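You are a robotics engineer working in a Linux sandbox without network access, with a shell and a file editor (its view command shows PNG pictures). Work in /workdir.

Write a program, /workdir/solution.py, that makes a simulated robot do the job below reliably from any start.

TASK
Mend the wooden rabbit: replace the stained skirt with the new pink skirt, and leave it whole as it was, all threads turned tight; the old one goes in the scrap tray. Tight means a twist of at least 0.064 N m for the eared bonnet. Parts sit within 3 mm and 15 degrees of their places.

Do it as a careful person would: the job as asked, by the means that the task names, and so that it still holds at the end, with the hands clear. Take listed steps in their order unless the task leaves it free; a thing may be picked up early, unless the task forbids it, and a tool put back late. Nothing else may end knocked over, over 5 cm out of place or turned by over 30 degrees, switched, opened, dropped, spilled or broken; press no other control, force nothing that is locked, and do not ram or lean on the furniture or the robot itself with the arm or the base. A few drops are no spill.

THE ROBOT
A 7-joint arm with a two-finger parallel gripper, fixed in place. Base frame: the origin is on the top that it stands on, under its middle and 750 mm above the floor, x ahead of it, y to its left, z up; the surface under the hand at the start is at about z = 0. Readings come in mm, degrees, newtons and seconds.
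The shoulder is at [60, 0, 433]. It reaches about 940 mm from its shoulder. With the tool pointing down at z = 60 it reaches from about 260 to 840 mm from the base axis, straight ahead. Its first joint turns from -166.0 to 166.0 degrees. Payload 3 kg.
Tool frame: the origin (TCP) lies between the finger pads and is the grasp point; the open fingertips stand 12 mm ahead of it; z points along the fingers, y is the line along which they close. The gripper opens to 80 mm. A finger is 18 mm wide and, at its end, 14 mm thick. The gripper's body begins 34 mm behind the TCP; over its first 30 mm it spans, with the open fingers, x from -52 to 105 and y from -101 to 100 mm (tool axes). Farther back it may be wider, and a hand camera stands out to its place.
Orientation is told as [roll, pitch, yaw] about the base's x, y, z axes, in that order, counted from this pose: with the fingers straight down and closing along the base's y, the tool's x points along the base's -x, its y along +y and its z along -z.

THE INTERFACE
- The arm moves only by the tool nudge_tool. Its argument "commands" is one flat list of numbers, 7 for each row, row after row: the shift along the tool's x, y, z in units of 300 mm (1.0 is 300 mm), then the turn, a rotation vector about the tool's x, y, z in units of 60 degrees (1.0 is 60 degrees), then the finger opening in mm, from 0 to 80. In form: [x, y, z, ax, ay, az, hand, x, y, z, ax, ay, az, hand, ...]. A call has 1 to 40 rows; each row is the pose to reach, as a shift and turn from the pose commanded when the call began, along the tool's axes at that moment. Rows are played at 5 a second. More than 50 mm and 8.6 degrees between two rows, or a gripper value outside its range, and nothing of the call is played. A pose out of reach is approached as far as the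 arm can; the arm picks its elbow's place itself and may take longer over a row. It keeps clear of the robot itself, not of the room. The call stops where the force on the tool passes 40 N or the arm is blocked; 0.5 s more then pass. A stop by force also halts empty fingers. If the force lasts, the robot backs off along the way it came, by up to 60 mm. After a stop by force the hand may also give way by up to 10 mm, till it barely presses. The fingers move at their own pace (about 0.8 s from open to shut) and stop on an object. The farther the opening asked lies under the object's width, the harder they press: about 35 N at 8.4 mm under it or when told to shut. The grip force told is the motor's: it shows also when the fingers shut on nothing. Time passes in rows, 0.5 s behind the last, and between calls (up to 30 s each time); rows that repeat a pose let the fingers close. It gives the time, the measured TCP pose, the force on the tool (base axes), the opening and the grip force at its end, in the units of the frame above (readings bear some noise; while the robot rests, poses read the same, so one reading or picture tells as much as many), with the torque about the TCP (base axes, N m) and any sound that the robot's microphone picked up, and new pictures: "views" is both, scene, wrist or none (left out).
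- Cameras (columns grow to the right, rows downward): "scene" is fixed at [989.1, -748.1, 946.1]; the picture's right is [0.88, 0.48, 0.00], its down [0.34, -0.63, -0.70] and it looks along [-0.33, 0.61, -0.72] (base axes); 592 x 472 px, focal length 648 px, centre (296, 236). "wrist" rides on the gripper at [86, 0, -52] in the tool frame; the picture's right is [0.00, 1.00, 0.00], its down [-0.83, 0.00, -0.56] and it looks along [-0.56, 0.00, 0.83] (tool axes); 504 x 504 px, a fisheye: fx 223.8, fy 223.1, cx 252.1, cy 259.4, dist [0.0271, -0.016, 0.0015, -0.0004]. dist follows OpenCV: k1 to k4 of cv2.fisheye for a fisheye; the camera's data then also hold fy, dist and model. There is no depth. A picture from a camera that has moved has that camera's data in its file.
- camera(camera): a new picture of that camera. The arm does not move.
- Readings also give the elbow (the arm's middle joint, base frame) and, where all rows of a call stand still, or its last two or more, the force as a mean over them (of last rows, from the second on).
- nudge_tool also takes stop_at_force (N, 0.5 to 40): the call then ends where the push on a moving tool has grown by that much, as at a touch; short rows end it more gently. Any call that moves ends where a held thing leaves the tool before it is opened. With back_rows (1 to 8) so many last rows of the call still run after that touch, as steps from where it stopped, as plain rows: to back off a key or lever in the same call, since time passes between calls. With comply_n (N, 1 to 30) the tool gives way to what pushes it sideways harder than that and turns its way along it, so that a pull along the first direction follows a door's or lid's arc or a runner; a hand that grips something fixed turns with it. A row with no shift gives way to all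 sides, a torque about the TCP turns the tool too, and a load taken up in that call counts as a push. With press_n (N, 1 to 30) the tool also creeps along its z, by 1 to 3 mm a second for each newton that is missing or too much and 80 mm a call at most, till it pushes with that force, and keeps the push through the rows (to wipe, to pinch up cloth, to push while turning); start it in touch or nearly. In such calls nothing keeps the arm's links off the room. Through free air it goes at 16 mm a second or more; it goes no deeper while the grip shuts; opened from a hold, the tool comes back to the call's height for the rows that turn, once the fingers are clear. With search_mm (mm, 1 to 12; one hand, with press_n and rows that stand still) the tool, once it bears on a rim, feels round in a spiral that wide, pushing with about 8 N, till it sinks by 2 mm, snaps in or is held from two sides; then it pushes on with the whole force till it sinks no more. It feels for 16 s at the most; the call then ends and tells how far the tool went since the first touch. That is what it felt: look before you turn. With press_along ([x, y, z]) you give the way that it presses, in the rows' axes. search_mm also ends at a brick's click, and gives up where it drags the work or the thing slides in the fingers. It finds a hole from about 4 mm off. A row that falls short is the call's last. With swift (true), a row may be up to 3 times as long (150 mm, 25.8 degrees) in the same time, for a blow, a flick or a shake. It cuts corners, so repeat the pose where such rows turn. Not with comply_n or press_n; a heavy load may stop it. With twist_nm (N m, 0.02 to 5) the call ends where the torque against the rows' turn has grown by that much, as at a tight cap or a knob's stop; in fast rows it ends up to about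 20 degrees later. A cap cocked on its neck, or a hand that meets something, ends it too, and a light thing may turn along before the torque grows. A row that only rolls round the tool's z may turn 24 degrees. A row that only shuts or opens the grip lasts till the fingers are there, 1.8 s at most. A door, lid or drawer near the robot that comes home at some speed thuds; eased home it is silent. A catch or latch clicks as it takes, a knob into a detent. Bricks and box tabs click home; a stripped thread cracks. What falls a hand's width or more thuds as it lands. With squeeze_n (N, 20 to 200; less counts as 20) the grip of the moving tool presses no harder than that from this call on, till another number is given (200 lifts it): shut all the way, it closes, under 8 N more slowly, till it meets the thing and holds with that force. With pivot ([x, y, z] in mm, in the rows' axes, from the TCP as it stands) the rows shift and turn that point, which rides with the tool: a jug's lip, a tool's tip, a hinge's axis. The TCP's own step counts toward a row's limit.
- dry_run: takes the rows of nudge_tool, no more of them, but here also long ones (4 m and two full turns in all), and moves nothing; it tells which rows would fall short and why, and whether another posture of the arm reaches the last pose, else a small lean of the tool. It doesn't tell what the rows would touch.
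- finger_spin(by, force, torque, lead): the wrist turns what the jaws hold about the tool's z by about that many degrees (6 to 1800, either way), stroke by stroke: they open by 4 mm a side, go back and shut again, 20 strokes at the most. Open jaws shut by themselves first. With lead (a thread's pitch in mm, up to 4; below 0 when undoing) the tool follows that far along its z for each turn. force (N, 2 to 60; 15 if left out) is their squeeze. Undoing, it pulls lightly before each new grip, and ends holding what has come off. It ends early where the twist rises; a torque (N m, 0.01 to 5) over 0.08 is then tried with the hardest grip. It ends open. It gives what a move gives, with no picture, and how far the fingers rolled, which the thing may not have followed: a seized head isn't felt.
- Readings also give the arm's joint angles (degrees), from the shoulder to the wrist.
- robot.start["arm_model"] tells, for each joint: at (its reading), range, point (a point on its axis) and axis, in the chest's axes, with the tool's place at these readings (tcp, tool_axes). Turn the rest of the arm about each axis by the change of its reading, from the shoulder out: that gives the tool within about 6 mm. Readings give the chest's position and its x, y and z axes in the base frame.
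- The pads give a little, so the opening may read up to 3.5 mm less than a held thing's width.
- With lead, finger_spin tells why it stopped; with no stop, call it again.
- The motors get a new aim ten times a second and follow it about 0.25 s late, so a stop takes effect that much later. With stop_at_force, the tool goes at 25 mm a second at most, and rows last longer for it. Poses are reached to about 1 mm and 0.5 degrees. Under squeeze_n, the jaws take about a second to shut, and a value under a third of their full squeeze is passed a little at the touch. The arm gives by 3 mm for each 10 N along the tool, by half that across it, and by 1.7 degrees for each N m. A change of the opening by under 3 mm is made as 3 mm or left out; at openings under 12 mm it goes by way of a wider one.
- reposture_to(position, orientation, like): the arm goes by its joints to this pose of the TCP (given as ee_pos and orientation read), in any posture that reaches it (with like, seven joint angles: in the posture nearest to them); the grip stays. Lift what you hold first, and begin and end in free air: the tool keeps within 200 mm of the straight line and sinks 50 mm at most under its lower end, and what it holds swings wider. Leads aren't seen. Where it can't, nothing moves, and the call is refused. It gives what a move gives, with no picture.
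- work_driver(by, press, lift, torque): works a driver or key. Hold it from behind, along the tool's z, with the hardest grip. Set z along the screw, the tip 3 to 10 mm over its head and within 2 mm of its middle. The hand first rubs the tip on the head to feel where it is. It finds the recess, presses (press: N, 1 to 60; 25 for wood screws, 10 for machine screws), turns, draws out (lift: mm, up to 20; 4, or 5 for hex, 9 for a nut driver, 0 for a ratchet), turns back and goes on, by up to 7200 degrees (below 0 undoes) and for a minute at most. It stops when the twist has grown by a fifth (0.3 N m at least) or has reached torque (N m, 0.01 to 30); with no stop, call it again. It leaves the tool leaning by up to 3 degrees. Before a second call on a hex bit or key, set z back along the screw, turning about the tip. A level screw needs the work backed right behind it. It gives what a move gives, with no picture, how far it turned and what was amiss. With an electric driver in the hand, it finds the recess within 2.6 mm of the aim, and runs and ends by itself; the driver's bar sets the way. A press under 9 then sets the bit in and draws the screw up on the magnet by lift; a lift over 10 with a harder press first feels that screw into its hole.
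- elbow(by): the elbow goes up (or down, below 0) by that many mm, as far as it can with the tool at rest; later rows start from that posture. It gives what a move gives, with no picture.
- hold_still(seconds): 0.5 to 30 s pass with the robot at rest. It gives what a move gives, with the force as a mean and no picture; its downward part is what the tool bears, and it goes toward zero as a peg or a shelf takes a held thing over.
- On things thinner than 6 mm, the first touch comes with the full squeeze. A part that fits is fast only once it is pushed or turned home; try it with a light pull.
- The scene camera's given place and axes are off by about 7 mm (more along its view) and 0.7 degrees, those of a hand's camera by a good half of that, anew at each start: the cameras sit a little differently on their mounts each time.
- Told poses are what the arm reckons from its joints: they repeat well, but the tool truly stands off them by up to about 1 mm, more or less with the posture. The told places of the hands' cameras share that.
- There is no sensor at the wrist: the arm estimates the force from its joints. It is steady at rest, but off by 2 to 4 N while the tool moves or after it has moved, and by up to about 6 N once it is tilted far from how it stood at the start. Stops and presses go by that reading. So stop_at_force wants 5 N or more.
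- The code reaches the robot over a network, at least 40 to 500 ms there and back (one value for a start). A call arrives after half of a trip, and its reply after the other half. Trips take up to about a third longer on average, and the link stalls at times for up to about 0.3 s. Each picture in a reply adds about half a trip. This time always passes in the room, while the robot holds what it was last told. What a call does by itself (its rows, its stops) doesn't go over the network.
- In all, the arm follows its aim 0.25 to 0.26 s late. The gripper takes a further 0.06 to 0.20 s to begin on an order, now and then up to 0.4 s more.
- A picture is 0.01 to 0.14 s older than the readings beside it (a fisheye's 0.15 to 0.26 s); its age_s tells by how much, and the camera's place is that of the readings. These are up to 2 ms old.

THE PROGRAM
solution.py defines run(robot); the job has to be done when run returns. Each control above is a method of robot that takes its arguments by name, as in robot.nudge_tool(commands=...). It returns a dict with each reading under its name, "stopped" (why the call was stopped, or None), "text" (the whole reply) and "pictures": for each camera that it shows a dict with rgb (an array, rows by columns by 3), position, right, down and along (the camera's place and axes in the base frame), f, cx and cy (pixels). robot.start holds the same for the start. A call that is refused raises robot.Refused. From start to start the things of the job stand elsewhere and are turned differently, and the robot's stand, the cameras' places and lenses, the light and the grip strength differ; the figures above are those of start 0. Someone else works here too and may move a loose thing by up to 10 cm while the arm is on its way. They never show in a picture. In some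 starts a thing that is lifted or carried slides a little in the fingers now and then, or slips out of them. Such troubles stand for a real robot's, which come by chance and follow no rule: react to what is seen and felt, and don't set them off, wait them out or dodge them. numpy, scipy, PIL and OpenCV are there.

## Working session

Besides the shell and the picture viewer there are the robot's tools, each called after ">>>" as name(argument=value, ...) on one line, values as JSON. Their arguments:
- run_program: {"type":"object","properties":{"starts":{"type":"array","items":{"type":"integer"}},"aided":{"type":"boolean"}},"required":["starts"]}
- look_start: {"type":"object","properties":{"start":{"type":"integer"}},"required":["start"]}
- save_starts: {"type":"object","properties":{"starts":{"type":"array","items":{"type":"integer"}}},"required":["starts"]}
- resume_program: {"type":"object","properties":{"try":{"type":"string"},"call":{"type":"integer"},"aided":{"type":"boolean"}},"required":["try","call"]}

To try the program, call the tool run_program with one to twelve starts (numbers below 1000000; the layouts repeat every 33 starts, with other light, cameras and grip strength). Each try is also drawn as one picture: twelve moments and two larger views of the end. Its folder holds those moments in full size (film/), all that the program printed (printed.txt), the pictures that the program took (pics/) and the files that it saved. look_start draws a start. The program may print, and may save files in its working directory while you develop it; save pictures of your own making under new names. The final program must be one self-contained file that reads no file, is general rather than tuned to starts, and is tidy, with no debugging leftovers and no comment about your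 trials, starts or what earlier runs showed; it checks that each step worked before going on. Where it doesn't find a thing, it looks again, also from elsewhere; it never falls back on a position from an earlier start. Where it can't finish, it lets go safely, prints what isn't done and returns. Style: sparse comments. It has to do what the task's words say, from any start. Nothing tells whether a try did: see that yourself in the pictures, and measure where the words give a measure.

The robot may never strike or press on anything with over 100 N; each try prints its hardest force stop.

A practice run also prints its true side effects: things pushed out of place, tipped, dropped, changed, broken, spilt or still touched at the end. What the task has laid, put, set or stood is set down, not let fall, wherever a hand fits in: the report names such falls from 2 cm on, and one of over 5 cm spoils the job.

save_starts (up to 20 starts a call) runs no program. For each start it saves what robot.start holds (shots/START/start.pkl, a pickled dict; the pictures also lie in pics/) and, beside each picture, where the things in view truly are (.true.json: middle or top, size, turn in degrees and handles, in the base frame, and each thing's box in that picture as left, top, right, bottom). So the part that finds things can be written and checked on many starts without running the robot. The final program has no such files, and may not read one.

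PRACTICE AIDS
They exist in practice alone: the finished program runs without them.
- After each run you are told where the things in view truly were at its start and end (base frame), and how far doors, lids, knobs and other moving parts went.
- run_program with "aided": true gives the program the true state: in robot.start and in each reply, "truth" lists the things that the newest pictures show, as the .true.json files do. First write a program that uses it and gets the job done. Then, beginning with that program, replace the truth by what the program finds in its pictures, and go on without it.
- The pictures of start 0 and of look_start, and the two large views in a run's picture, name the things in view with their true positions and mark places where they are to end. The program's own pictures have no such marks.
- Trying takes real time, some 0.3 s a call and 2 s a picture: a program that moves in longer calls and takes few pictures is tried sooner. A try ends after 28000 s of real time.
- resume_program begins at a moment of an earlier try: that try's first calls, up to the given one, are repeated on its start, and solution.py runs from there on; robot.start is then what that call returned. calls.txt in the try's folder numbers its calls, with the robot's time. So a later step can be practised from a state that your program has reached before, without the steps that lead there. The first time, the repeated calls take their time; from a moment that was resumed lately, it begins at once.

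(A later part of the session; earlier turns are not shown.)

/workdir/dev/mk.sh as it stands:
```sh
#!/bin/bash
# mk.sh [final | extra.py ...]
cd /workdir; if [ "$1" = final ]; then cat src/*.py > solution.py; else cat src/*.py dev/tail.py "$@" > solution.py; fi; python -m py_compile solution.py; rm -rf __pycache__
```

>>> run_program(starts=[226,227,228,229,230,231,232,233,234,235], aided=false)

```text
start 226: the program ran to its end; ended at 1174 s after 545 calls; force stops 0; side effects: none; picture: runs/058_start226/film.png
truly, at the start (base frame, mm): rabbit stand middle [649.0, -26.0, 86.0], turned 88.0 degrees; pink skirt middle [492.0, -177.0, 25.0], turned 23.0 degrees; blue bodice middle [652.0, -26.0, 91.0], turned 88.0 degrees; ruff collar middle [649.0, -26.0, 115.0], turned 88.0 degrees; wooden rabbit head middle [652.0, -26.0, 140.0], turned 88.0 degrees; eared bonnet middle [649.0, -26.0, 194.0], turned 88.0 degrees; stained skirt middle [649.0, -26.0, 47.0], turned 88.0 degrees; scrap tray top [660.0, 125.0, 4.0], turned 90.0 degrees; ball of yarn middle [379.0, 67.0, 104.0], turned -70.0 degrees; ball of yarn middle [427.0, 153.0, 55.0], turned 99.0 degrees; ball of yarn middle [448.0, 1.0, 49.0], turned -83.0 degrees; ball of yarn middle [320.0, 137.0, 48.0], turned -94.0 degrees; wicker basket middle [390.0, 70.0, 43.0], turned -82.0 degrees; doll ear middle [269.0, -163.0, 224.0], turned to 0.1 degrees (shut -60.0, open 60.0); ball of yarn middle [337.0, -14.0, 53.0], turned 110.0 degrees; doll ear middle [195.0, -161.0, 224.0], turned to 0.1 degrees (shut -60.0, open 60.0)
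truly, at the end (base frame, mm): rabbit stand middle [648.0, -27.0, 86.0], turned 78.0 degrees; pink skirt middle [648.0, -27.0, 47.0], turned -51.0 degrees; blue bodice middle [652.0, -28.0, 91.0], turned 78.0 degrees; ruff collar middle [648.0, -28.0, 115.0], turned 66.0 degrees; wooden rabbit head middle [652.0, -29.0, 140.0], turned 78.0 degrees; eared bonnet middle [648.0, -27.0, 194.0], turned 78.0 degrees; stained skirt middle [642.0, 109.0, 29.0], turned 15.0 degrees; scrap tray top [660.0, 125.0, 4.0], turned 90.0 degrees; ball of yarn middle [448.0, 1.0, 49.0], turned -83.0 degrees; ball of yarn middle [379.0, 67.0, 104.0], turned -70.0 degrees; scrap tray middle [660.0, 125.0, 11.0], turned 90.0 degrees; ball of yarn middle [427.0, 153.0, 55.0], turned 99.0 degrees; doll ear middle [269.0, -163.0, 224.0], turned to 0.1 degrees (shut -60.0, open 60.0); wicker basket middle [390.0, 70.0, 43.0], turned -82.0 degrees; ball of yarn middle [337.0, -14.0, 53.0], turned 110.0 degrees
truly, parts that move: doll ear turns from -60 (shut) to 60 (open) degrees: 0.1 at the start, 0.1 to 0.1 on the way, 0.1 at the end; doll ear turns from -60 (shut) to 60 (open) degrees: 0.1 at the start, 0.1 to 0.1 on the way, 0.1 at the end; doll ear turns from -60 (shut) to 60 (open) degrees: 0.1 at the start, 0.1 to 0.1 on the way, 0.1 at the end; far doll arm turns from -40 (shut) to 170 (open) degrees: 0 at the start, 0 to 0 on the way, 0 at the end; doll leg turns from -12 (shut) to 85 (open) degrees: -0.1 at the start, -0.1 to -0.1 on the way, -0.1 at the end

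start 227: the program ran to its end; ended at 1274 s after 569 calls; force stops 0; side effects: none; picture: runs/058_start227/film.png
truly, at the start (base frame, mm): rabbit stand middle [667.0, -26.0, 86.0], turned 107.0 degrees; pink skirt middle [690.0, -155.0, 25.0], turned -136.0 degrees; blue bodice middle [670.0, -25.0, 91.0], turned 107.0 degrees; ruff collar middle [667.0, -26.0, 115.0], turned 107.0 degrees; wooden rabbit head middle [670.0, -25.0, 140.0], turned 107.0 degrees; eared bonnet middle [667.0, -26.0, 194.0], turned 107.0 degrees; stained skirt middle [667.0, -26.0, 47.0], turned 107.0 degrees; scrap tray top [660.0, 125.0, 4.0], turned 90.0 degrees; ball of yarn middle [427.0, 153.0, 55.0], turned 99.0 degrees; ball of yarn middle [379.0, 67.0, 104.0], turned -70.0 degrees; ball of yarn middle [320.0, 137.0, 48.0], turned -94.0 degrees
truly, at the end (base frame, mm): rabbit stand middle [669.0, -35.0, 86.0], turned 99.0 degrees; pink skirt middle [670.0, -35.0, 47.0], turned -155.0 degrees; blue bodice middle [673.0, -34.0, 91.0], turned 99.0 degrees; ruff collar middle [669.0, -36.0, 115.0], turned 137.0 degrees; wooden rabbit head middle [673.0, -34.0, 140.0], turned 99.0 degrees; eared bonnet middle [669.0, -35.0, 194.0], turned 99.0 degrees; stained skirt middle [645.0, 137.0, 29.0], turned 176.0 degrees; scrap tray top [660.0, 125.0, 4.0], turned 90.0 degrees; ball of yarn middle [379.0, 67.0, 104.0], turned -70.0 degrees; ball of yarn middle [448.0, 1.0, 49.0], turned -83.0 degrees; scrap tray middle [660.0, 125.0, 11.0], turned 90.0 degrees; ball of yarn middle [427.0, 153.0, 55.0], turned 99.0 degrees; wicker basket middle [390.0, 70.0, 43.0], turned -82.0 degrees; ball of yarn middle [337.0, -14.0, 53.0], turned 110.0 degrees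; ball of yarn middle [320.0, 137.0, 48.0], turned -94.0 degrees; doll ear middle [269.0, -163.0, 224.0], turned to 0.1 degrees (shut -60.0, open 60.0)
truly, parts that move: doll ear turns from -60 (shut) to 60 (open) degrees: 0.1 at the start, 0.1 to 0.1 on the way, 0.1 at the end; doll ear turns from -60 (shut) to 60 (open) degrees: 0.1 at the start, 0.1 to 0.1 on the way, 0.1 at the end; far doll arm turns from -40 (shut) to 170 (open) degrees: 0 at the start, 0 to 0 on the way, 0 at the end; doll ear turns from -60 (shut) to 60 (open) degrees: 0.1 at the start, 0.1 to 0.1 on the way, 0.1 at the end; doll leg turns from -12 (shut) to 85 (open) degrees: -0.1 at the start, -0.1 to -0.1 on the way, -0.1 at the end

start 228: the program ran to its end; ended at 2456 s after 1200 calls; force stops 0; side effects: none; picture: runs/058_start228/film.png
truly, at the start (base frame, mm): rabbit stand middle [298.0, -76.0, 86.0], turned -10.0 degrees; pink skirt middle [271.0, 37.0, 25.0], turned -109.0 degrees; blue bodice middle [297.0, -80.0, 91.0], turned -10.0 degrees; ruff collar middle [298.0, -76.0, 115.0], turned -10.0 degrees; wooden rabbit head middle [297.0, -80.0, 140.0], turned -10.0 degrees; eared bonnet middle [298.0, -76.0, 194.0], turned -10.0 degrees; stained skirt middle [298.0, -76.0, 47.0], turned -10.0 degrees; scrap tray top [525.0, -10.0, 4.0], turned 0.0 degrees; ball of yarn middle [467.0, 270.0, 104.0], turned -160.0 degrees; ball of yarn middle [401.0, 202.0, 49.0], turned -173.0 degrees; ball of yarn middle [553.0, 223.0, 55.0], turned 9.0 degrees; wicker basket middle [470.0, 260.0, 43.0], turned -172.0 degrees; ball of yarn middle [386.0, 313.0, 53.0], turned 20.0 degrees; ball of yarn middle [537.0, 330.0, 48.0], turned 176.0 degrees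; doll ear middle [237.0, 381.0, 224.0], turned to 0.1 degrees (shut -60.0, open 60.0); scrap tray middle [525.0, -10.0, 11.0], turned 0.0 degrees
truly, at the end (base frame, mm): rabbit stand middle [305.0, -81.0, 86.0], turned -18.0 degrees; pink skirt middle [305.0, -81.0, 47.0], turned -121.0 degrees; blue bodice middle [304.0, -85.0, 91.0], turned -17.0 degrees; ruff collar middle [305.0, -81.0, 115.0], turned -18.0 degrees; wooden rabbit head middle [304.0, -85.0, 140.0], turned -17.0 degrees; eared bonnet middle [305.0, -81.0, 194.0], turned -17.0 degrees; stained skirt middle [534.0, -24.0, 29.0], turned -65.0 degrees; scrap tray top [525.0, -10.0, 4.0], turned 0.0 degrees; scrap tray middle [525.0, -10.0, 11.0], turned 0.0 degrees
truly, parts that move: doll ear turns from -60 (shut) to 60 (open) degrees: 0.1 at the start, 0.1 to 0.1 on the way, 0.1 at the end; doll ear turns from -60 (shut) to 60 (open) degrees: 0.1 at the start, 0.1 to 0.1 on the way, 0.1 at the end; doll ear turns from -60 (shut) to 60 (open) degrees: 0.1 at the start, 0.1 to 0.1 on the way, 0.1 at the end; far doll arm turns from -40 (shut) to 170 (open) degrees: 0 at the start, 0 to 0 on the way, 0 at the end
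Setback: the arm finds no clear way.
Setback: the bonnet is not tight yet.
Setback: the bonnet is not tight yet.
Setback: the arm finds no clear way.
Setback: the arm finds no clear way.

start 229: the program ran to its end; ended at 1174 s after 563 calls; force stops 0; side effects: none; picture: runs/058_start229/film.png
truly, at the start (base frame, mm): rabbit stand middle [731.0, -128.0, 86.0], turned 60.0 degrees; pink skirt middle [707.0, -4.0, 25.0], turned -106.0 degrees; blue bodice middle [734.0, -130.0, 91.0], turned 60.0 degrees; ruff collar middle [731.0, -128.0, 115.0], turned 60.0 degrees; wooden rabbit head middle [734.0, -130.0, 140.0], turned 60.0 degrees; eared bonnet middle [731.0, -128.0, 194.0], turned 60.0 degrees; stained skirt middle [731.0, -128.0, 47.0], turned 60.0 degrees; scrap tray top [660.0, 125.0, 4.0], turned 90.0 degrees; doll ear middle [269.0, -163.0, 224.0], turned to 0.1 degrees (shut -60.0, open 60.0); doll ear middle [195.0, -161.0, 224.0], turned to 0.1 degrees (shut -60.0, open 60.0); felt rabbit doll middle [230.0, -211.0, 106.0], turned -90.0 degrees; far doll arm middle [297.0, -209.0, 67.0], turned to 0.0 degrees (shut -40.0, open 170.0); doll skirt middle [227.0, -235.0, 50.0], its own corners [[177.0, -216.0, 6.0], [168.0, -348.0, 36.0], [268.0, -344.0, 33.0], [278.0, -169.0, 11.0]], 49% lying open; grey ribbon roll middle [310.0, -285.0, 20.0], turned -90.0 degrees; near doll arm middle [165.0, -205.0, 67.0], turned to 0.0 degrees (shut -40.0, open 170.0); lace roll middle [335.0, -299.0, 18.0], turned -90.0 degrees
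truly, at the end (base frame, mm): rabbit stand middle [731.0, -128.0, 86.0], turned 52.0 degrees; pink skirt middle [731.0, -128.0, 47.0], turned -141.0 degrees; blue bodice middle [734.0, -130.0, 91.0], turned 52.0 degrees; ruff collar middle [732.0, -128.0, 115.0], turned 53.0 degrees; wooden rabbit head middle [734.0, -130.0, 140.0], turned 51.0 degrees; eared bonnet middle [731.0, -128.0, 194.0], turned 49.0 degrees; stained skirt middle [645.0, 115.0, 29.0], turned 42.0 degrees; scrap tray top [660.0, 125.0, 4.0], turned 90.0 degrees; scrap tray middle [660.0, 125.0, 11.0], turned 90.0 degrees; ball of yarn middle [448.0, 1.0, 49.0], turned -83.0 degrees; ball of yarn middle [379.0, 67.0, 104.0], turned -70.0 degrees; ball of yarn middle [427.0, 153.0, 55.0], turned 99.0 degrees
truly, parts that move: doll ear turns from -60 (shut) to 60 (open) degrees: 0.1 at the start, 0.1 to 0.1 on the way, 0.1 at the end; doll ear turns from -60 (shut) to 60 (open) degrees: 0.1 at the start, 0.1 to 0.1 on the way, 0.1 at the end; far doll arm turns from -40 (shut) to 170 (open) degrees: 0 at the start, 0 to 0 on the way, 0 at the end; near doll arm turns from -40 (shut) to 170 (open) degrees: 0 at the start, 0 to 0 on the way, 0 at the end; doll ear turns from -60 (shut) to 60 (open) degrees: 0.1 at the start, 0.1 to 0.1 on the way, 0.1 at the end; doll leg turns from -12 (shut) to 85 (open) degrees: -0.1 at the start, -0.1 to -0.1 on the way, -0.1 at the end
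Setback: the head is not where it was.

start 230: the program ran to its end; ended at 1244 s after 565 calls; force stops 0; side effects: none; picture: runs/058_start230/film.png
truly, at the start (base frame, mm): rabbit stand middle [709.0, -57.0, 86.0], turned 112.0 degrees; pink skirt middle [603.0, -171.0, 25.0], turned -179.0 degrees; blue bodice middle [713.0, -56.0, 91.0], turned 112.0 degrees; ruff collar middle [709.0, -57.0, 115.0], turned 112.0 degrees; wooden rabbit head middle [713.0, -56.0, 140.0], turned 112.0 degrees; eared bonnet middle [709.0, -57.0, 194.0], turned 112.0 degrees; stained skirt middle [709.0, -57.0, 47.0], turned 112.0 degrees; scrap tray top [660.0, 125.0, 4.0], turned 90.0 degrees; doll ear middle [269.0, -163.0, 224.0], turned to 0.1 degrees (shut -60.0, open 60.0); ball of yarn middle [379.0, 67.0, 104.0], turned -70.0 degrees; ball of yarn middle [448.0, 1.0, 49.0], turned -83.0 degrees; ball of yarn middle [337.0, -14.0, 53.0], turned 110.0 degrees; wicker basket middle [390.0, 70.0, 43.0], turned -82.0 degrees; far doll arm middle [297.0, -209.0, 67.0], turned to 0.0 degrees (shut -40.0, open 170.0); ball of yarn middle [427.0, 153.0, 55.0], turned 99.0 degrees; felt rabbit doll middle [230.0, -211.0, 106.0], turned -90.0 degrees
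truly, at the end (base frame, mm): rabbit stand middle [714.0, -57.0, 86.0], turned 102.0 degrees; pink skirt middle [714.0, -57.0, 47.0], turned -16.0 degrees; blue bodice middle [718.0, -56.0, 91.0], turned 101.0 degrees; ruff collar middle [715.0, -56.0, 115.0], turned 101.0 degrees; wooden rabbit head middle [718.0, -56.0, 140.0], turned 103.0 degrees; eared bonnet middle [714.0, -57.0, 194.0], turned 102.0 degrees; stained skirt middle [642.0, 136.0, 29.0], turned 148.0 degrees; scrap tray top [660.0, 125.0, 4.0], turned 90.0 degrees; scrap tray middle [660.0, 125.0, 11.0], turned 90.0 degrees; ball of yarn middle [448.0, 1.0, 49.0], turned -83.0 degrees; ball of yarn middle [427.0, 153.0, 55.0], turned 99.0 degrees; ball of yarn middle [379.0, 67.0, 104.0], turned -70.0 degrees; wicker basket middle [390.0, 70.0, 43.0], turned -82.0 degrees
truly, parts that move: doll ear turns from -60 (shut) to 60 (open) degrees: 0.1 at the start, 0.1 to 0.1 on the way, 0.1 at the end; far doll arm turns from -40 (shut) to 170 (open) degrees: 0 at the start, 0 to 0 on the way, 0 at the end

start 231: the program ran to its end; ended at 1092 s after 557 calls; force stops 0; side effects: none; picture: runs/058_start231/film.png
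truly, at the start (base frame, mm): rabbit stand middle [641.0, -31.0, 86.0], turned 39.0 degrees; pink skirt middle [700.0, -213.0, 25.0], turned 13.0 degrees; blue bodice middle [644.0, -34.0, 91.0], turned 39.0 degrees; ruff collar middle [641.0, -31.0, 115.0], turned 39.0 degrees; wooden rabbit head middle [644.0, -34.0, 140.0], turned 39.0 degrees; eared bonnet middle [641.0, -31.0, 194.0], turned 39.0 degrees; stained skirt middle [641.0, -31.0, 47.0], turned 39.0 degrees; scrap tray top [660.0, 125.0, 4.0], turned 90.0 degrees; ball of yarn middle [427.0, 153.0, 55.0], turned 99.0 degrees; ball of yarn middle [379.0, 67.0, 104.0], turned -70.0 degrees; ball of yarn middle [320.0, 137.0, 48.0], turned -94.0 degrees; wicker basket middle [390.0, 70.0, 43.0], turned -82.0 degrees
truly, at the end (base frame, mm): rabbit stand middle [641.0, -31.0, 86.0], turned 24.0 degrees; pink skirt middle [641.0, -31.0, 47.0], turned 150.0 degrees; blue bodice middle [642.0, -35.0, 91.0], turned 24.0 degrees; ruff collar middle [640.0, -31.0, 115.0], turned 24.0 degrees; wooden rabbit head middle [642.0, -34.0, 140.0], turned 24.0 degrees; eared bonnet middle [641.0, -31.0, 194.0], turned 24.0 degrees; stained skirt middle [646.0, 114.0, 29.0], turned -19.0 degrees; scrap tray top [660.0, 125.0, 4.0], turned 90.0 degrees; ball of yarn middle [379.0, 67.0, 104.0], turned -70.0 degrees; ball of yarn middle [427.0, 153.0, 55.0], turned 99.0 degrees; ball of yarn middle [448.0, 1.0, 49.0], turned -83.0 degrees; scrap tray middle [660.0, 125.0, 11.0], turned 90.0 degrees; wicker basket middle [390.0, 70.0, 43.0], turned -82.0 degrees; ball of yarn middle [320.0, 137.0, 48.0], turned -94.0 degrees; ball of yarn middle [337.0, -14.0, 53.0], turned 110.0 degrees; doll ear middle [269.0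, -163.0, 224.0], turned to 0.1 degrees (shut -60.0, open 60.0)
truly, parts that move: doll ear turns from -60 (shut) to 60 (open) degrees: 0.1 at the start, 0.1 to 0.1 on the way, 0.1 at the end; doll ear turns from -60 (shut) to 60 (open) degrees: 0.1 at the start, 0.1 to 0.1 on the way, 0.1 at the end; doll ear turns from -60 (shut) to 60 (open) degrees: 0.1 at the start, 0.1 to 0.1 on the way, 0.1 at the end; far doll arm turns from -40 (shut) to 170 (open) degrees: 0 at the start, 0 to 0 on the way, 0 at the end; doll leg turns from -12 (shut) to 85 (open) degrees: -0.1 at the start, -0.1 to -0.1 on the way, -0.1 at the end

start 232: the program ran to its end; ended at 1125 s after 573 calls; force stops 0; side effects: none; picture: runs/058_start232/film.png
truly, at the start (base frame, mm): rabbit stand middle [719.0, -58.0, 86.0], turned 89.0 degrees; pink skirt middle [619.0, -234.0, 25.0], turned 96.0 degrees; blue bodice middle [722.0, -58.0, 91.0], turned 89.0 degrees; ruff collar middle [719.0, -58.0, 115.0], turned 89.0 degrees; wooden rabbit head middle [722.0, -58.0, 140.0], turned 89.0 degrees; eared bonnet middle [719.0, -58.0, 194.0], turned 89.0 degrees; stained skirt middle [719.0, -58.0, 47.0], turned 89.0 degrees; scrap tray top [660.0, 125.0, 4.0], turned 90.0 degrees; ball of yarn middle [379.0, 67.0, 104.0], turned -70.0 degrees; ball of yarn middle [427.0, 153.0, 55.0], turned 99.0 degrees; ball of yarn middle [448.0, 1.0, 49.0], turned -83.0 degrees; ball of yarn middle [320.0, 137.0, 48.0], turned -94.0 degrees; wicker basket middle [390.0, 70.0, 43.0], turned -82.0 degrees; ball of yarn middle [337.0, -14.0, 53.0], turned 110.0 degrees; doll ear middle [269.0, -163.0, 224.0], turned to 0.1 degrees (shut -60.0, open 60.0); scrap tray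 middle [660.0, 125.0, 11.0], turned 90.0 degrees
truly, at the end (base frame, mm): rabbit stand middle [716.0, -61.0, 86.0], turned 91.0 degrees; pink skirt middle [716.0, -61.0, 47.0], turned -89.0 degrees; blue bodice middle [720.0, -60.0, 91.0], turned 90.0 degrees; ruff collar middle [716.0, -61.0, 115.0], turned 91.0 degrees; wooden rabbit head middle [720.0, -61.0, 140.0], turned 91.0 degrees; eared bonnet middle [716.0, -61.0, 194.0], turned 87.0 degrees; stained skirt middle [648.0, 132.0, 29.0], turned 122.0 degrees; scrap tray top [660.0, 125.0, 4.0], turned 90.0 degrees; scrap tray middle [660.0, 125.0, 11.0], turned 90.0 degrees; ball of yarn middle [448.0, 1.0, 49.0], turned -83.0 degrees; ball of yarn middle [379.0, 67.0, 104.0], turned -70.0 degrees; ball of yarn middle [427.0, 153.0, 55.0], turned 99.0 degrees; wicker basket middle [390.0, 70.0, 43.0], turned -82.0 degrees
truly, parts that move: doll ear turns from -60 (shut) to 60 (open) degrees: 0.1 at the start, 0.1 to 0.1 on the way, 0.1 at the end; doll ear turns from -60 (shut) to 60 (open) degrees: 0.1 at the start, 0.1 to 0.1 on the way, 0.1 at the end; doll ear turns from -60 (shut) to 60 (open) degrees: 0.1 at the start, 0.1 to 0.1 on the way, 0.1 at the end; far doll arm turns from -40 (shut) to 170 (open) degrees: 0 at the start, 0 to 0 on the way, 0 at the end; doll leg turns from -12 (shut) to 85 (open) degrees: -0.1 at the start, -0.1 to -0.1 on the way, -0.1 at the end

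start 233: the program ran to its end; ended at 1551 s after 813 calls; force stops 0; side effects: none; picture: runs/058_start233/film.png
truly, at the start (base frame, mm): rabbit stand middle [666.0, -167.0, 86.0], turned 70.0 degrees; pink skirt middle [732.0, -22.0, 25.0], turned 62.0 degrees; blue bodice middle [670.0, -168.0, 91.0], turned 70.0 degrees; ruff collar middle [666.0, -167.0, 115.0], turned 70.0 degrees; wooden rabbit head middle [670.0, -168.0, 140.0], turned 70.0 degrees; eared bonnet middle [666.0, -167.0, 194.0], turned 70.0 degrees; stained skirt middle [666.0, -167.0, 47.0], turned 70.0 degrees; scrap tray top [660.0, 125.0, 4.0], turned 90.0 degrees; doll ear middle [269.0, -163.0, 224.0], turned to 0.1 degrees (shut -60.0, open 60.0); doll ear middle [195.0, -161.0, 224.0], turned to 0.1 degrees (shut -60.0, open 60.0); felt rabbit doll middle [230.0, -211.0, 106.0], turned -90.0 degrees; far doll arm middle [297.0, -209.0, 67.0], turned to 0.0 degrees (shut -40.0, open 170.0); pink ribbon roll middle [351.0, -336.0, 19.0], turned -90.0 degrees; lace roll middle [335.0, -299.0, 18.0], turned -90.0 degrees; dome magnet middle [389.0, -538.0, 41.0], turned -90.0 degrees; doll leg middle [261.0, -364.0, 21.0], turned to -0.1 degrees (shut -12.0, open 85.0)
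truly, at the end (base frame, mm): rabbit stand middle [661.0, -174.0, 86.0], turned 57.0 degrees; pink skirt middle [661.0, -174.0, 47.0], turned 61.0 degrees; blue bodice middle [664.0, -176.0, 91.0], turned 55.0 degrees; ruff collar middle [661.0, -174.0, 115.0], turned 56.0 degrees; wooden rabbit head middle [664.0, -176.0, 140.0], turned 56.0 degrees; eared bonnet middle [661.0, -174.0, 194.0], turned 52.0 degrees; stained skirt middle [676.0, 120.0, 29.0], turned 179.0 degrees; scrap tray top [660.0, 125.0, 4.0], turned 90.0 degrees; doll ear middle [269.0, -163.0, 224.0], turned to 0.1 degrees (shut -60.0, open 60.0)
truly, parts that move: doll ear turns from -60 (shut) to 60 (open) degrees: 0.1 at the start, 0.1 to 0.1 on the way, 0.1 at the end; doll ear turns from -60 (shut) to 60 (open) degrees: 0.1 at the start, 0.1 to 0.1 on the way, 0.1 at the end; far doll arm turns from -40 (shut) to 170 (open) degrees: 0 at the start, 0 to 0 on the way, 0 at the end; doll leg turns from -12 (shut) to 85 (open) degrees: -0.1 at the start, -0.1 to -0.1 on the way, -0.1 at the end; doll ear turns from -60 (shut) to 60 (open) degrees: 0.1 at the start, 0.1 to 0.1 on the way, 0.1 at the end
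Setback: the part slipped in the fingers.
Setback: the bonnet is not tight yet.
Setback: the bonnet is not tight yet.

start 234: the program ran to its end; ended at 1303 s after 671 calls; force stops 0; side effects: none; picture: runs/058_start234/film.png
truly, at the start (base frame, mm): rabbit stand middle [633.0, -61.0, 86.0], turned 106.0 degrees; pink skirt middle [608.0, -181.0, 25.0], turned -51.0 degrees; blue bodice middle [637.0, -60.0, 91.0], turned 106.0 degrees; ruff collar middle [633.0, -61.0, 115.0], turned 106.0 degrees; wooden rabbit head middle [637.0, -60.0, 140.0], turned 106.0 degrees; eared bonnet middle [633.0, -61.0, 194.0], turned 106.0 degrees; stained skirt middle [633.0, -61.0, 47.0], turned 106.0 degrees; scrap tray top [660.0, 125.0, 4.0], turned 90.0 degrees; ball of yarn middle [427.0, 153.0, 55.0], turned 99.0 degrees; ball of yarn middle [379.0, 67.0, 104.0], turned -70.0 degrees; ball of yarn middle [320.0, 137.0, 48.0], turned -94.0 degrees; wicker basket middle [390.0, 70.0, 43.0], turned -82.0 degrees; ball of yarn middle [448.0, 1.0, 49.0], turned -83.0 degrees; ball of yarn middle [337.0, -14.0, 53.0], turned 110.0 degrees; scrap tray middle [660.0, 125.0, 11.0], turned 90.0 degrees
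truly, at the end (base frame, mm): rabbit stand middle [631.0, -65.0, 86.0], turned 99.0 degrees; pink skirt middle [631.0, -64.0, 47.0], turned -73.0 degrees; blue bodice middle [636.0, -64.0, 91.0], turned 99.0 degrees; ruff collar middle [631.0, -66.0, 115.0], turned 99.0 degrees; wooden rabbit head middle [635.0, -65.0, 140.0], turned 99.0 degrees; eared bonnet middle [631.0, -65.0, 194.0], turned 97.0 degrees; stained skirt middle [649.0, 129.0, 29.0], turned -165.0 degrees; scrap tray top [660.0, 125.0, 4.0], turned 90.0 degrees; doll ear middle [269.0, -163.0, 224.0], turned to 0.1 degrees (shut -60.0, open 60.0); ball of yarn middle [448.0, 1.0, 49.0], turned -83.0 degrees; ball of yarn middle [379.0, 67.0, 104.0], turned -70.0 degrees; far doll arm middle [297.0, -209.0, 67.0], turned to 0.0 degrees (shut -40.0, open 170.0); ball of yarn middle [337.0, -14.0, 53.0], turned 110.0 degrees; doll ear middle [195.0, -161.0, 224.0], turned to 0.1 degrees (shut -60.0, open 60.0); lace roll middle [335.0, -299.0, 18.0], turned -90.0 degrees; pink ribbon roll middle [351.0, -336.0, 19.0], turned -90.0 degrees
truly, parts that move: doll ear turns from -60 (shut) to 60 (open) degrees: 0.1 at the start, 0.1 to 0.1 on the way, 0.1 at the end; doll ear turns from -60 (shut) to 60 (open) degrees: 0.1 at the start, 0.1 to 0.1 on the way, 0.1 at the end; doll ear turns from -60 (shut) to 60 (open) degrees: 0.1 at the start, 0.1 to 0.1 on the way, 0.1 at the end; far doll arm turns from -40 (shut) to 170 (open) degrees: 0 at the start, 0 to 0 on the way, 0 at the end; doll leg turns from -12 (shut) to 85 (open) degrees: -0.1 at the start, -0.1 to -0.1 on the way, -0.1 at the end
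Setback: the part slipped in the fingers.

start 235: the program ran to its end; ended at 1068 s after 529 calls; force stops 0; side effects: none; picture: runs/058_start235/film.png
truly, at the start (base frame, mm): rabbit stand middle [617.0, -38.0, 86.0], turned 68.0 degrees; pink skirt middle [721.0, -221.0, 25.0], turned -18.0 degrees; blue bodice middle [621.0, -39.0, 91.0], turned 68.0 degrees; ruff collar middle [617.0, -38.0, 115.0], turned 68.0 degrees; wooden rabbit head middle [621.0, -39.0, 140.0], turned 68.0 degrees; eared bonnet middle [617.0, -38.0, 194.0], turned 68.0 degrees; stained skirt middle [617.0, -38.0, 47.0], turned 68.0 degrees; scrap tray top [660.0, 125.0, 4.0], turned 90.0 degrees; ball of yarn middle [379.0, 67.0, 104.0], turned -70.0 degrees; ball of yarn middle [427.0, 153.0, 55.0], turned 99.0 degrees; ball of yarn middle [448.0, 1.0, 49.0], turned -83.0 degrees; wicker basket middle [390.0, 70.0, 43.0], turned -82.0 degrees; ball of yarn middle [337.0, -14.0, 53.0], turned 110.0 degrees; ball of yarn middle [320.0, 137.0, 48.0], turned -94.0 degrees; doll ear middle [269.0, -163.0, 224.0], turned to 0.1 degrees (shut -60.0, open 60.0); scrap tray middle [660.0, 125.0, 11.0], turned 90.0 degrees
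truly, at the end (base frame, mm): rabbit stand middle [616.0, -39.0, 86.0], turned 58.0 degrees; pink skirt middle [616.0, -39.0, 47.0], turned 40.0 degrees; blue bodice middle [619.0, -41.0, 91.0], turned 60.0 degrees; ruff collar middle [616.0, -39.0, 115.0], turned 59.0 degrees; wooden rabbit head middle [620.0, -42.0, 140.0], turned 60.0 degrees; eared bonnet middle [616.0, -39.0, 194.0], turned 58.0 degrees; stained skirt middle [647.0, 134.0, 29.0], turned 154.0 degrees; scrap tray top [660.0, 125.0, 4.0], turned 90.0 degrees; doll ear middle [269.0, -163.0, 224.0], turned to 0.1 degrees (shut -60.0, open 60.0); ball of yarn middle [448.0, 1.0, 49.0], turned -83.0 degrees; ball of yarn middle [379.0, 67.0, 104.0], turned -70.0 degrees; far doll arm middle [297.0, -209.0, 67.0], turned to 0.0 degrees (shut -40.0, open 170.0); ball of yarn middle [337.0, -14.0, 53.0], turned 110.0 degrees; wicker basket middle [390.0, 70.0, 43.0], turned -82.0 degrees; lace roll middle [335.0, -299.0, 18.0], turned -90.0 degrees; grey ribbon roll middle [310.0, -285.0, 20.0], turned -90.0 degrees
truly, parts that move: doll ear turns from -60 (shut) to 60 (open) degrees: 0.1 at the start, 0.1 to 0.1 on the way, 0.1 at the end; doll ear turns from -60 (shut) to 60 (open) degrees: 0.1 at the start, 0.1 to 0.1 on the way, 0.1 at the end; doll ear turns from -60 (shut) to 60 (open) degrees: 0.1 at the start, 0.1 to 0.1 on the way, 0.1 at the end; far doll arm turns from -40 (shut) to 170 (open) degrees: 0 at the start, 0 to 0 on the way, 0 at the end; doll leg turns from -12 (shut) to 85 (open) degrees: -0.1 at the start, -0.1 to -0.1 on the way, -0.1 at the end
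```

View /workdir/runs/058_start228/film.png

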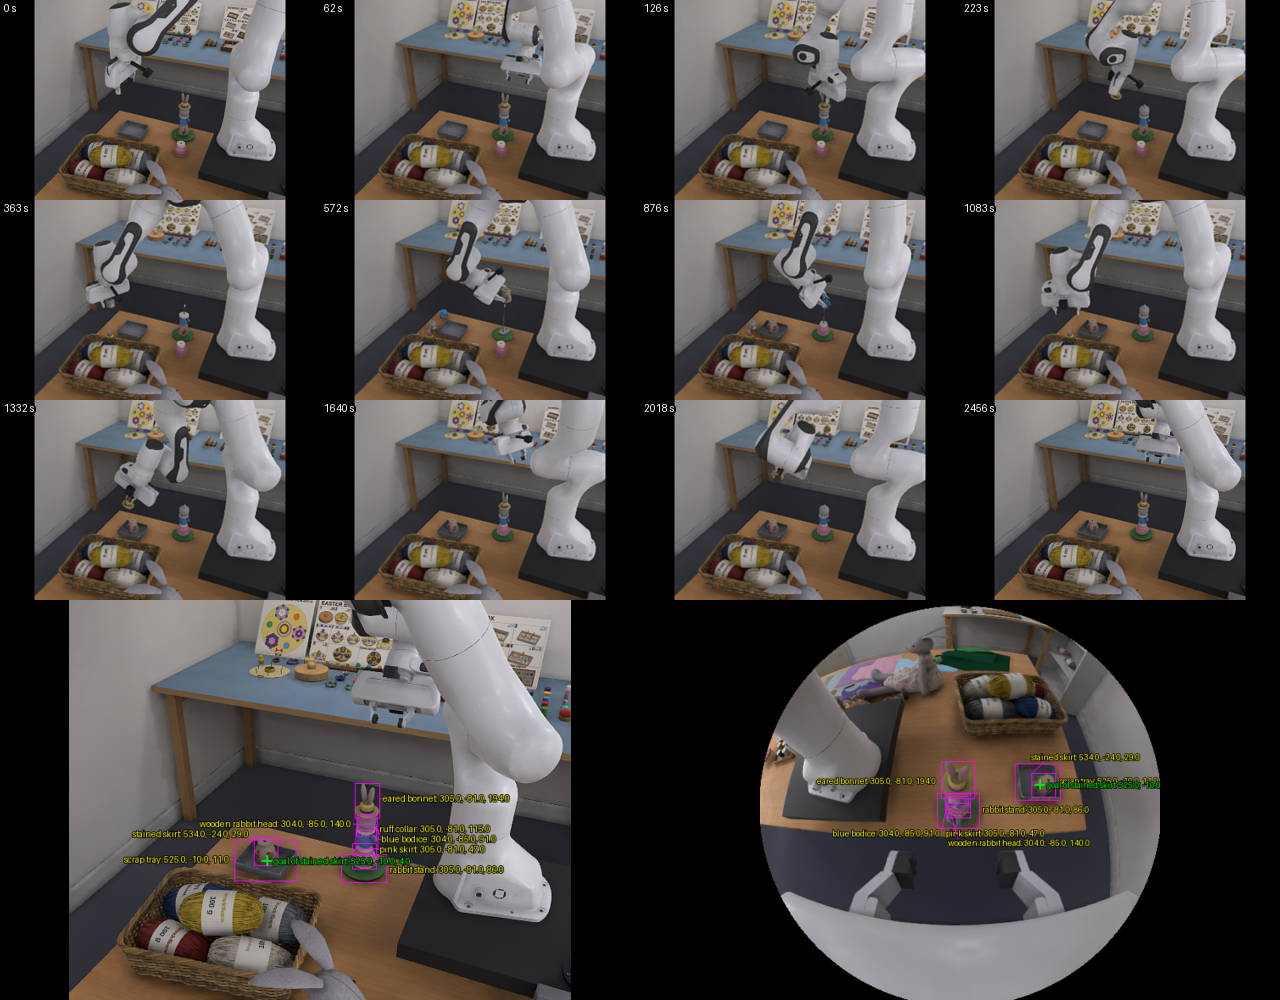

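```bash
cd /workdir; cp solution.py /tmp/solution_058.py; cp -r src /tmp/src_058; cat dev/plan.py dev/throw.py | cut -c1-200; cat dev/seq.sh
```

```text
_PLAN={}
_HANG={210,211}
_hook0=_HOOK
def _HOOK(j):
    if _START in _HANG:
        if j.stack and not _S.get('hang'): _S['hang']=1; j.turns=THREAD-200
        if j.stack and len(j.stack)<5: return False
    return _hook0(j)
_hangs=Scout.hangs
def _hangs2(self):
    views=[]; look=self.look
    self.look=lambda: views.append(look()) or views[-1]
    r=_hangs(self); del self.look
    a,b=views; grid=square(72,3)+at(self.stand.p,9); before=a.sample(a.likeness(GREEN),grid)[0]
    _log('HANGS',r,[round(float(np.abs(b.sample(b.likeness(GREEN),grid+s)[0]-before).sum())) for s in (0,b.origin-a.origin)]); return r
Scout.hangs=_hangs2
_note0=_note; _YARN=[]
def _note(reply):
    r=_note0(reply)
    for t in reply.get('truth') or []:
        if ('yarn' in t['name'] or 'basket' in t['name'] or 'rabbit doll' in t['name']) and 'centre' in t:
            c=np.array(t['centre'][:3],float); same=[y for y in _YARN if y[0]==t['name'] and np.linalg.norm(y[1]-c)<45]
            if not same: _YARN.append([t['name'],c])
            elif np.linalg.norm(same[0][1]-c)>2.5: _log('MOVED',t['name'],same[0][1],c); same[0][1]=c
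    return r
import os as _os
_START=int(_os.getcwd().split('start')[-1]) if 'start' in _os.getcwd() else -1
_CAP=2300
def _HOOK(j):
    if _S['t']>_CAP: _log('TIME CAP'); print('TIME CAP'); return False
    todo=_PLAN.get(_START,{})
    if j.held and not j.upset and not j.lost and j.fit_grip and j.held.name in todo and j.held.name==j.next_part():
        part=j.held; dip,height=todo.pop(part.name); arm=j.arm; _log('DROP',part.name,dip,height)
        pose=landing(part,j.grip,[dip])[1].shift(height*UP); others=j.besides(part)
        G=j.room.grid[::4,::4].reshape(-1,3); room=np.minimum(j.room.inland[j.room.cells(G)],np.min([t.footprint(G) for t in others],0)+20)
        G,room=G[np.argsort(-room)[:40]],np.sort(room)[::-1][:40]
        ways=[table_way(j.grip,pose.copy().shift(g,turn(h*UP)),-r/15) for g,r in zip(G,room) for h in range(0,360,30)]
        ways=j.planner.rank(ways,others,80,load=35,limit=150)
        if not ways: _log('DROP impossible'); return None
        way=j.go(ways); arm.reach(way.p[2]); arm.least=-1; arm.fingers(80); j.track(); j.lose(j.held); j.held=None; j.upset=True; return True
#!/bin/bash
for r in "$@"; do echo "== $r"; grep -E "^ *[0-9]+ [A-Z]" /workdir/runs/$r/log.txt | sed 's/  */ /g; s/ cpu.*//; s/held //; s/Trouble(.//; s/TROUBLE in/!!/; s/the force on the tool passed its limit/FORCE/; s/ (the read.*//; s/stained skirt/old/; s/pink skirt/pink/' | grep -v "THREAD\|RECOVER" | cut -c1-48 | tr '\n' ';' | cut -c1-${N:-1100}; echo; done
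```

```bash
cd /workdir; sed -i 's/^_HANG=.*/_HANG=set()/' dev/plan.py; sed -i 's/^_CAP=2300/_CAP=2600/' dev/throw.py; dev/mk.sh dev/throw.py dev/plan.py
```

```text
(no output)
```

>>> run_program(starts=[228,233,261,294], aided=true)

```text
start 228: the program ran to its end; ended at 1618 s after 752 calls; force stops 0; side effects: none; picture: runs/059_start228/film.png
truly, at the start (base frame, mm): rabbit stand middle [298.0, -76.0, 86.0], turned -10.0 degrees; pink skirt middle [271.0, 37.0, 25.0], turned -109.0 degrees; blue bodice middle [297.0, -80.0, 91.0], turned -10.0 degrees; ruff collar middle [298.0, -76.0, 115.0], turned -10.0 degrees; wooden rabbit head middle [297.0, -80.0, 140.0], turned -10.0 degrees; eared bonnet middle [298.0, -76.0, 194.0], turned -10.0 degrees; stained skirt middle [298.0, -76.0, 47.0], turned -10.0 degrees; scrap tray top [525.0, -10.0, 4.0], turned 0.0 degrees; ball of yarn middle [467.0, 270.0, 104.0], turned -160.0 degrees; ball of yarn middle [401.0, 202.0, 49.0], turned -173.0 degrees; ball of yarn middle [553.0, 223.0, 55.0], turned 9.0 degrees; wicker basket middle [470.0, 260.0, 43.0], turned -172.0 degrees; ball of yarn middle [386.0, 313.0, 53.0], turned 20.0 degrees; ball of yarn middle [537.0, 330.0, 48.0], turned 176.0 degrees; doll ear middle [237.0, 381.0, 224.0], turned to 0.1 degrees (shut -60.0, open 60.0); scrap tray middle [525.0, -10.0, 11.0], turned 0.0 degrees
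truly, at the end (base frame, mm): rabbit stand middle [295.0, -76.0, 86.0], turned -22.0 degrees; pink skirt middle [295.0, -76.0, 47.0], turned 47.0 degrees; blue bodice middle [294.0, -80.0, 91.0], turned -22.0 degrees; ruff collar middle [295.0, -76.0, 115.0], turned -24.0 degrees; wooden rabbit head middle [294.0, -80.0, 140.0], turned -21.0 degrees; eared bonnet middle [295.0, -76.0, 194.0], turned -23.0 degrees; stained skirt middle [529.0, -19.0, 29.0], turned -65.0 degrees; scrap tray top [525.0, -10.0, 4.0], turned 0.0 degrees; ball of yarn middle [401.0, 202.0, 49.0], turned -173.0 degrees; scrap tray middle [525.0, -10.0, 11.0], turned 0.0 degrees; ball of yarn middle [467.0, 270.0, 104.0], turned -160.0 degrees; ball of yarn middle [553.0, 223.0, 55.0], turned 9.0 degrees; wicker basket middle [470.0, 260.0, 43.0], turned -172.0 degrees; ball of yarn middle [386.0, 313.0, 53.0], turned 20.0 degrees; doll ear middle [237.0, 381.0, 224.0], turned to 0.1 degrees (shut -60.0, open 60.0)
truly, parts that move: doll ear turns from -60 (shut) to 60 (open) degrees: 0.1 at the start, 0.1 to 0.1 on the way, 0.1 at the end; doll ear turns from -60 (shut) to 60 (open) degrees: 0.1 at the start, 0.1 to 0.1 on the way, 0.1 at the end; doll ear turns from -60 (shut) to 60 (open) degrees: 0.1 at the start, 0.1 to 0.1 on the way, 0.1 at the end; far doll arm turns from -40 (shut) to 170 (open) degrees: 0 at the start, 0 to 0 on the way, 0 at the end
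Setback: the arm finds no clear way.

start 233: the program ran to its end; ended at 992 s after 523 calls; force stops 0; side effects: none; picture: runs/059_start233/film.png
truly, at the start (base frame, mm): rabbit stand middle [666.0, -167.0, 86.0], turned 70.0 degrees; pink skirt middle [732.0, -22.0, 25.0], turned 62.0 degrees; blue bodice middle [670.0, -168.0, 91.0], turned 70.0 degrees; ruff collar middle [666.0, -167.0, 115.0], turned 70.0 degrees; wooden rabbit head middle [670.0, -168.0, 140.0], turned 70.0 degrees; eared bonnet middle [666.0, -167.0, 194.0], turned 70.0 degrees; stained skirt middle [666.0, -167.0, 47.0], turned 70.0 degrees; scrap tray top [660.0, 125.0, 4.0], turned 90.0 degrees; doll ear middle [269.0, -163.0, 224.0], turned to 0.1 degrees (shut -60.0, open 60.0); doll ear middle [195.0, -161.0, 224.0], turned to 0.1 degrees (shut -60.0, open 60.0); felt rabbit doll middle [230.0, -211.0, 106.0], turned -90.0 degrees; far doll arm middle [297.0, -209.0, 67.0], turned to 0.0 degrees (shut -40.0, open 170.0); pink ribbon roll middle [351.0, -336.0, 19.0], turned -90.0 degrees; lace roll middle [335.0, -299.0, 18.0], turned -90.0 degrees; dome magnet middle [389.0, -538.0, 41.0], turned -90.0 degrees; doll leg middle [261.0, -364.0, 21.0], turned to -0.1 degrees (shut -12.0, open 85.0)
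truly, at the end (base frame, mm): rabbit stand middle [668.0, -169.0, 86.0], turned 65.0 degrees; pink skirt middle [669.0, -169.0, 47.0], turned 82.0 degrees; blue bodice middle [672.0, -171.0, 91.0], turned 65.0 degrees; ruff collar middle [669.0, -169.0, 115.0], turned 64.0 degrees; eared bonnet middle [668.0, -169.0, 194.0], turned 63.0 degrees; stained skirt middle [664.0, 122.0, 29.0], turned 153.0 degrees; scrap tray top [660.0, 125.0, 4.0], turned 90.0 degrees; ball of yarn middle [448.0, 1.0, 49.0], turned -83.0 degrees; scrap tray middle [660.0, 125.0, 11.0], turned 90.0 degrees; ball of yarn middle [379.0, 67.0, 104.0], turned -70.0 degrees; ball of yarn middle [427.0, 153.0, 55.0], turned 99.0 degrees; wicker basket middle [390.0, 70.0, 43.0], turned -82.0 degrees; doll ear middle [269.0, -163.0, 224.0], turned to 0.1 degrees (shut -60.0, open 60.0); ball of yarn middle [337.0, -14.0, 53.0], turned 110.0 degrees
truly, parts that move: doll ear turns from -60 (shut) to 60 (open) degrees: 0.1 at the start, 0.1 to 0.1 on the way, 0.1 at the end; doll ear turns from -60 (shut) to 60 (open) degrees: 0.1 at the start, 0.1 to 0.1 on the way, 0.1 at the end; far doll arm turns from -40 (shut) to 170 (open) degrees: 0 at the start, 0 to 0 on the way, 0 at the end; doll leg turns from -12 (shut) to 85 (open) degrees: -0.1 at the start, -0.1 to -0.1 on the way, -0.1 at the end; doll ear turns from -60 (shut) to 60 (open) degrees: 0.1 at the start, 0.1 to 0.1 on the way, 0.1 at the end

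start 261: the program ran to its end; ended at 1950 s after 1232 calls; force stops 0; side effects: none; picture: runs/059_start261/film.png
truly, at the start (base frame, mm): rabbit stand middle [298.0, -76.0, 86.0], turned -10.0 degrees; pink skirt middle [271.0, 37.0, 25.0], turned -109.0 degrees; blue bodice middle [297.0, -80.0, 91.0], turned -10.0 degrees; ruff collar middle [298.0, -76.0, 115.0], turned -10.0 degrees; wooden rabbit head middle [297.0, -80.0, 140.0], turned -10.0 degrees; eared bonnet middle [298.0, -76.0, 194.0], turned -10.0 degrees; stained skirt middle [298.0, -76.0, 47.0], turned -10.0 degrees; scrap tray top [525.0, -10.0, 4.0], turned 0.0 degrees
truly, at the end (base frame, mm): rabbit stand middle [298.0, -76.0, 86.0], turned -10.0 degrees; pink skirt middle [297.0, -76.0, 47.0], turned -150.0 degrees; blue bodice middle [297.0, -79.0, 91.0], turned -11.0 degrees; ruff collar middle [298.0, -77.0, 115.0], turned -13.0 degrees; wooden rabbit head middle [297.0, -80.0, 140.0], turned -10.0 degrees; eared bonnet middle [404.0, -20.0, 33.0], turned 0.0 degrees; stained skirt middle [533.0, -25.0, 29.0], turned -56.0 degrees; scrap tray top [525.0, -10.0, 4.0], turned 0.0 degrees; scrap tray middle [525.0, -10.0, 11.0], turned 0.0 degrees; ball of yarn middle [401.0, 202.0, 49.0], turned -173.0 degrees; ball of yarn middle [467.0, 270.0, 104.0], turned -160.0 degrees; ball of yarn middle [553.0, 223.0, 55.0], turned 9.0 degrees; wicker basket middle [470.0, 260.0, 43.0], turned -172.0 degrees; ball of yarn middle [386.0, 313.0, 53.0], turned 20.0 degrees; ball of yarn middle [537.0, 330.0, 48.0], turned 176.0 degrees; doll ear middle [237.0, 381.0, 224.0], turned to 0.1 degrees (shut -60.0, open 60.0)
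truly, parts that move: doll ear turns from -60 (shut) to 60 (open) degrees: 0.1 at the start, 0.1 to 0.1 on the way, 0.1 at the end; doll ear turns from -60 (shut) to 60 (open) degrees: 0.1 at the start, 0.1 to 0.1 on the way, 0.1 at the end; doll ear turns from -60 (shut) to 60 (open) degrees: 0.1 at the start, 0.1 to 0.1 on the way, 0.1 at the end; far doll arm turns from -40 (shut) to 170 (open) degrees: 0 at the start, 0 to 0 on the way, 0 at the end
Setback: the part slipped in the fingers.
Setback: the arm finds no clear way.
Setback: the arm finds no clear way.
Setback: the arm finds no clear way.
Setback: the arm finds no clear way.
Setback: the arm finds no clear way.
Setback: the arm finds no clear way.
Giving up: too much went wrong.
Not done: the bonnet is not on the rabbit; the bonnet is not tight.

start 294: the program ran to its end; ended at 1156 s after 618 calls; force stops 0; side effects: none; picture: runs/059_start294/film.png
truly, at the start (base frame, mm): rabbit stand middle [298.0, -76.0, 86.0], turned -10.0 degrees; pink skirt middle [271.0, 37.0, 25.0], turned -109.0 degrees; blue bodice middle [297.0, -80.0, 91.0], turned -10.0 degrees; ruff collar middle [298.0, -76.0, 115.0], turned -10.0 degrees; wooden rabbit head middle [297.0, -80.0, 140.0], turned -10.0 degrees; eared bonnet middle [298.0, -76.0, 194.0], turned -10.0 degrees; stained skirt middle [298.0, -76.0, 47.0], turned -10.0 degrees; scrap tray top [525.0, -10.0, 4.0], turned 0.0 degrees; ball of yarn middle [467.0, 270.0, 104.0], turned -160.0 degrees; ball of yarn middle [401.0, 202.0, 49.0], turned -173.0 degrees; scrap tray middle [525.0, -10.0, 11.0], turned 0.0 degrees; ball of yarn middle [553.0, 223.0, 55.0], turned 9.0 degrees; wicker basket middle [470.0, 260.0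, 43.0], turned -172.0 degrees; ball of yarn middle [386.0, 313.0, 53.0], turned 20.0 degrees; ball of yarn middle [537.0, 330.0, 48.0], turned 176.0 degrees
truly, at the end (base frame, mm): rabbit stand middle [298.0, -73.0, 86.0], turned -14.0 degrees; pink skirt middle [299.0, -73.0, 47.0], turned -132.0 degrees; blue bodice middle [297.0, -77.0, 91.0], turned -15.0 degrees; ruff collar middle [298.0, -73.0, 115.0], turned -13.0 degrees; wooden rabbit head middle [297.0, -76.0, 140.0], turned -14.0 degrees; eared bonnet middle [298.0, -73.0, 194.0], turned -16.0 degrees; stained skirt middle [534.0, -24.0, 29.0], turned -66.0 degrees; scrap tray top [525.0, -10.0, 4.0], turned 0.0 degrees; ball of yarn middle [401.0, 202.0, 49.0], turned -173.0 degrees; ball of yarn middle [467.0, 270.0, 104.0], turned -160.0 degrees; doll ear middle [237.0, 381.0, 224.0], turned to 0.1 degrees (shut -60.0, open 60.0); scrap tray middle [525.0, -10.0, 11.0], turned 0.0 degrees; ball of yarn middle [553.0, 223.0, 55.0], turned 9.0 degrees; ball of yarn middle [386.0, 313.0, 53.0], turned 20.0 degrees; wicker basket middle [470.0, 260.0, 43.0], turned -172.0 degrees; far doll arm middle [191.0, 353.0, 67.0], turned to 0.0 degrees (shut -40.0, open 170.0)
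truly, parts that move: doll ear turns from -60 (shut) to 60 (open) degrees: 0.1 at the start, 0.1 to 0.1 on the way, 0.1 at the end; doll ear turns from -60 (shut) to 60 (open) degrees: 0.1 at the start, 0.1 to 0.1 on the way, 0.1 at the end; doll ear turns from -60 (shut) to 60 (open) degrees: 0.1 at the start, 0.1 to 0.1 on the way, 0.1 at the end; far doll arm turns from -40 (shut) to 170 (open) degrees: 0 at the start, 0 to 0 on the way, 0 at the end
```

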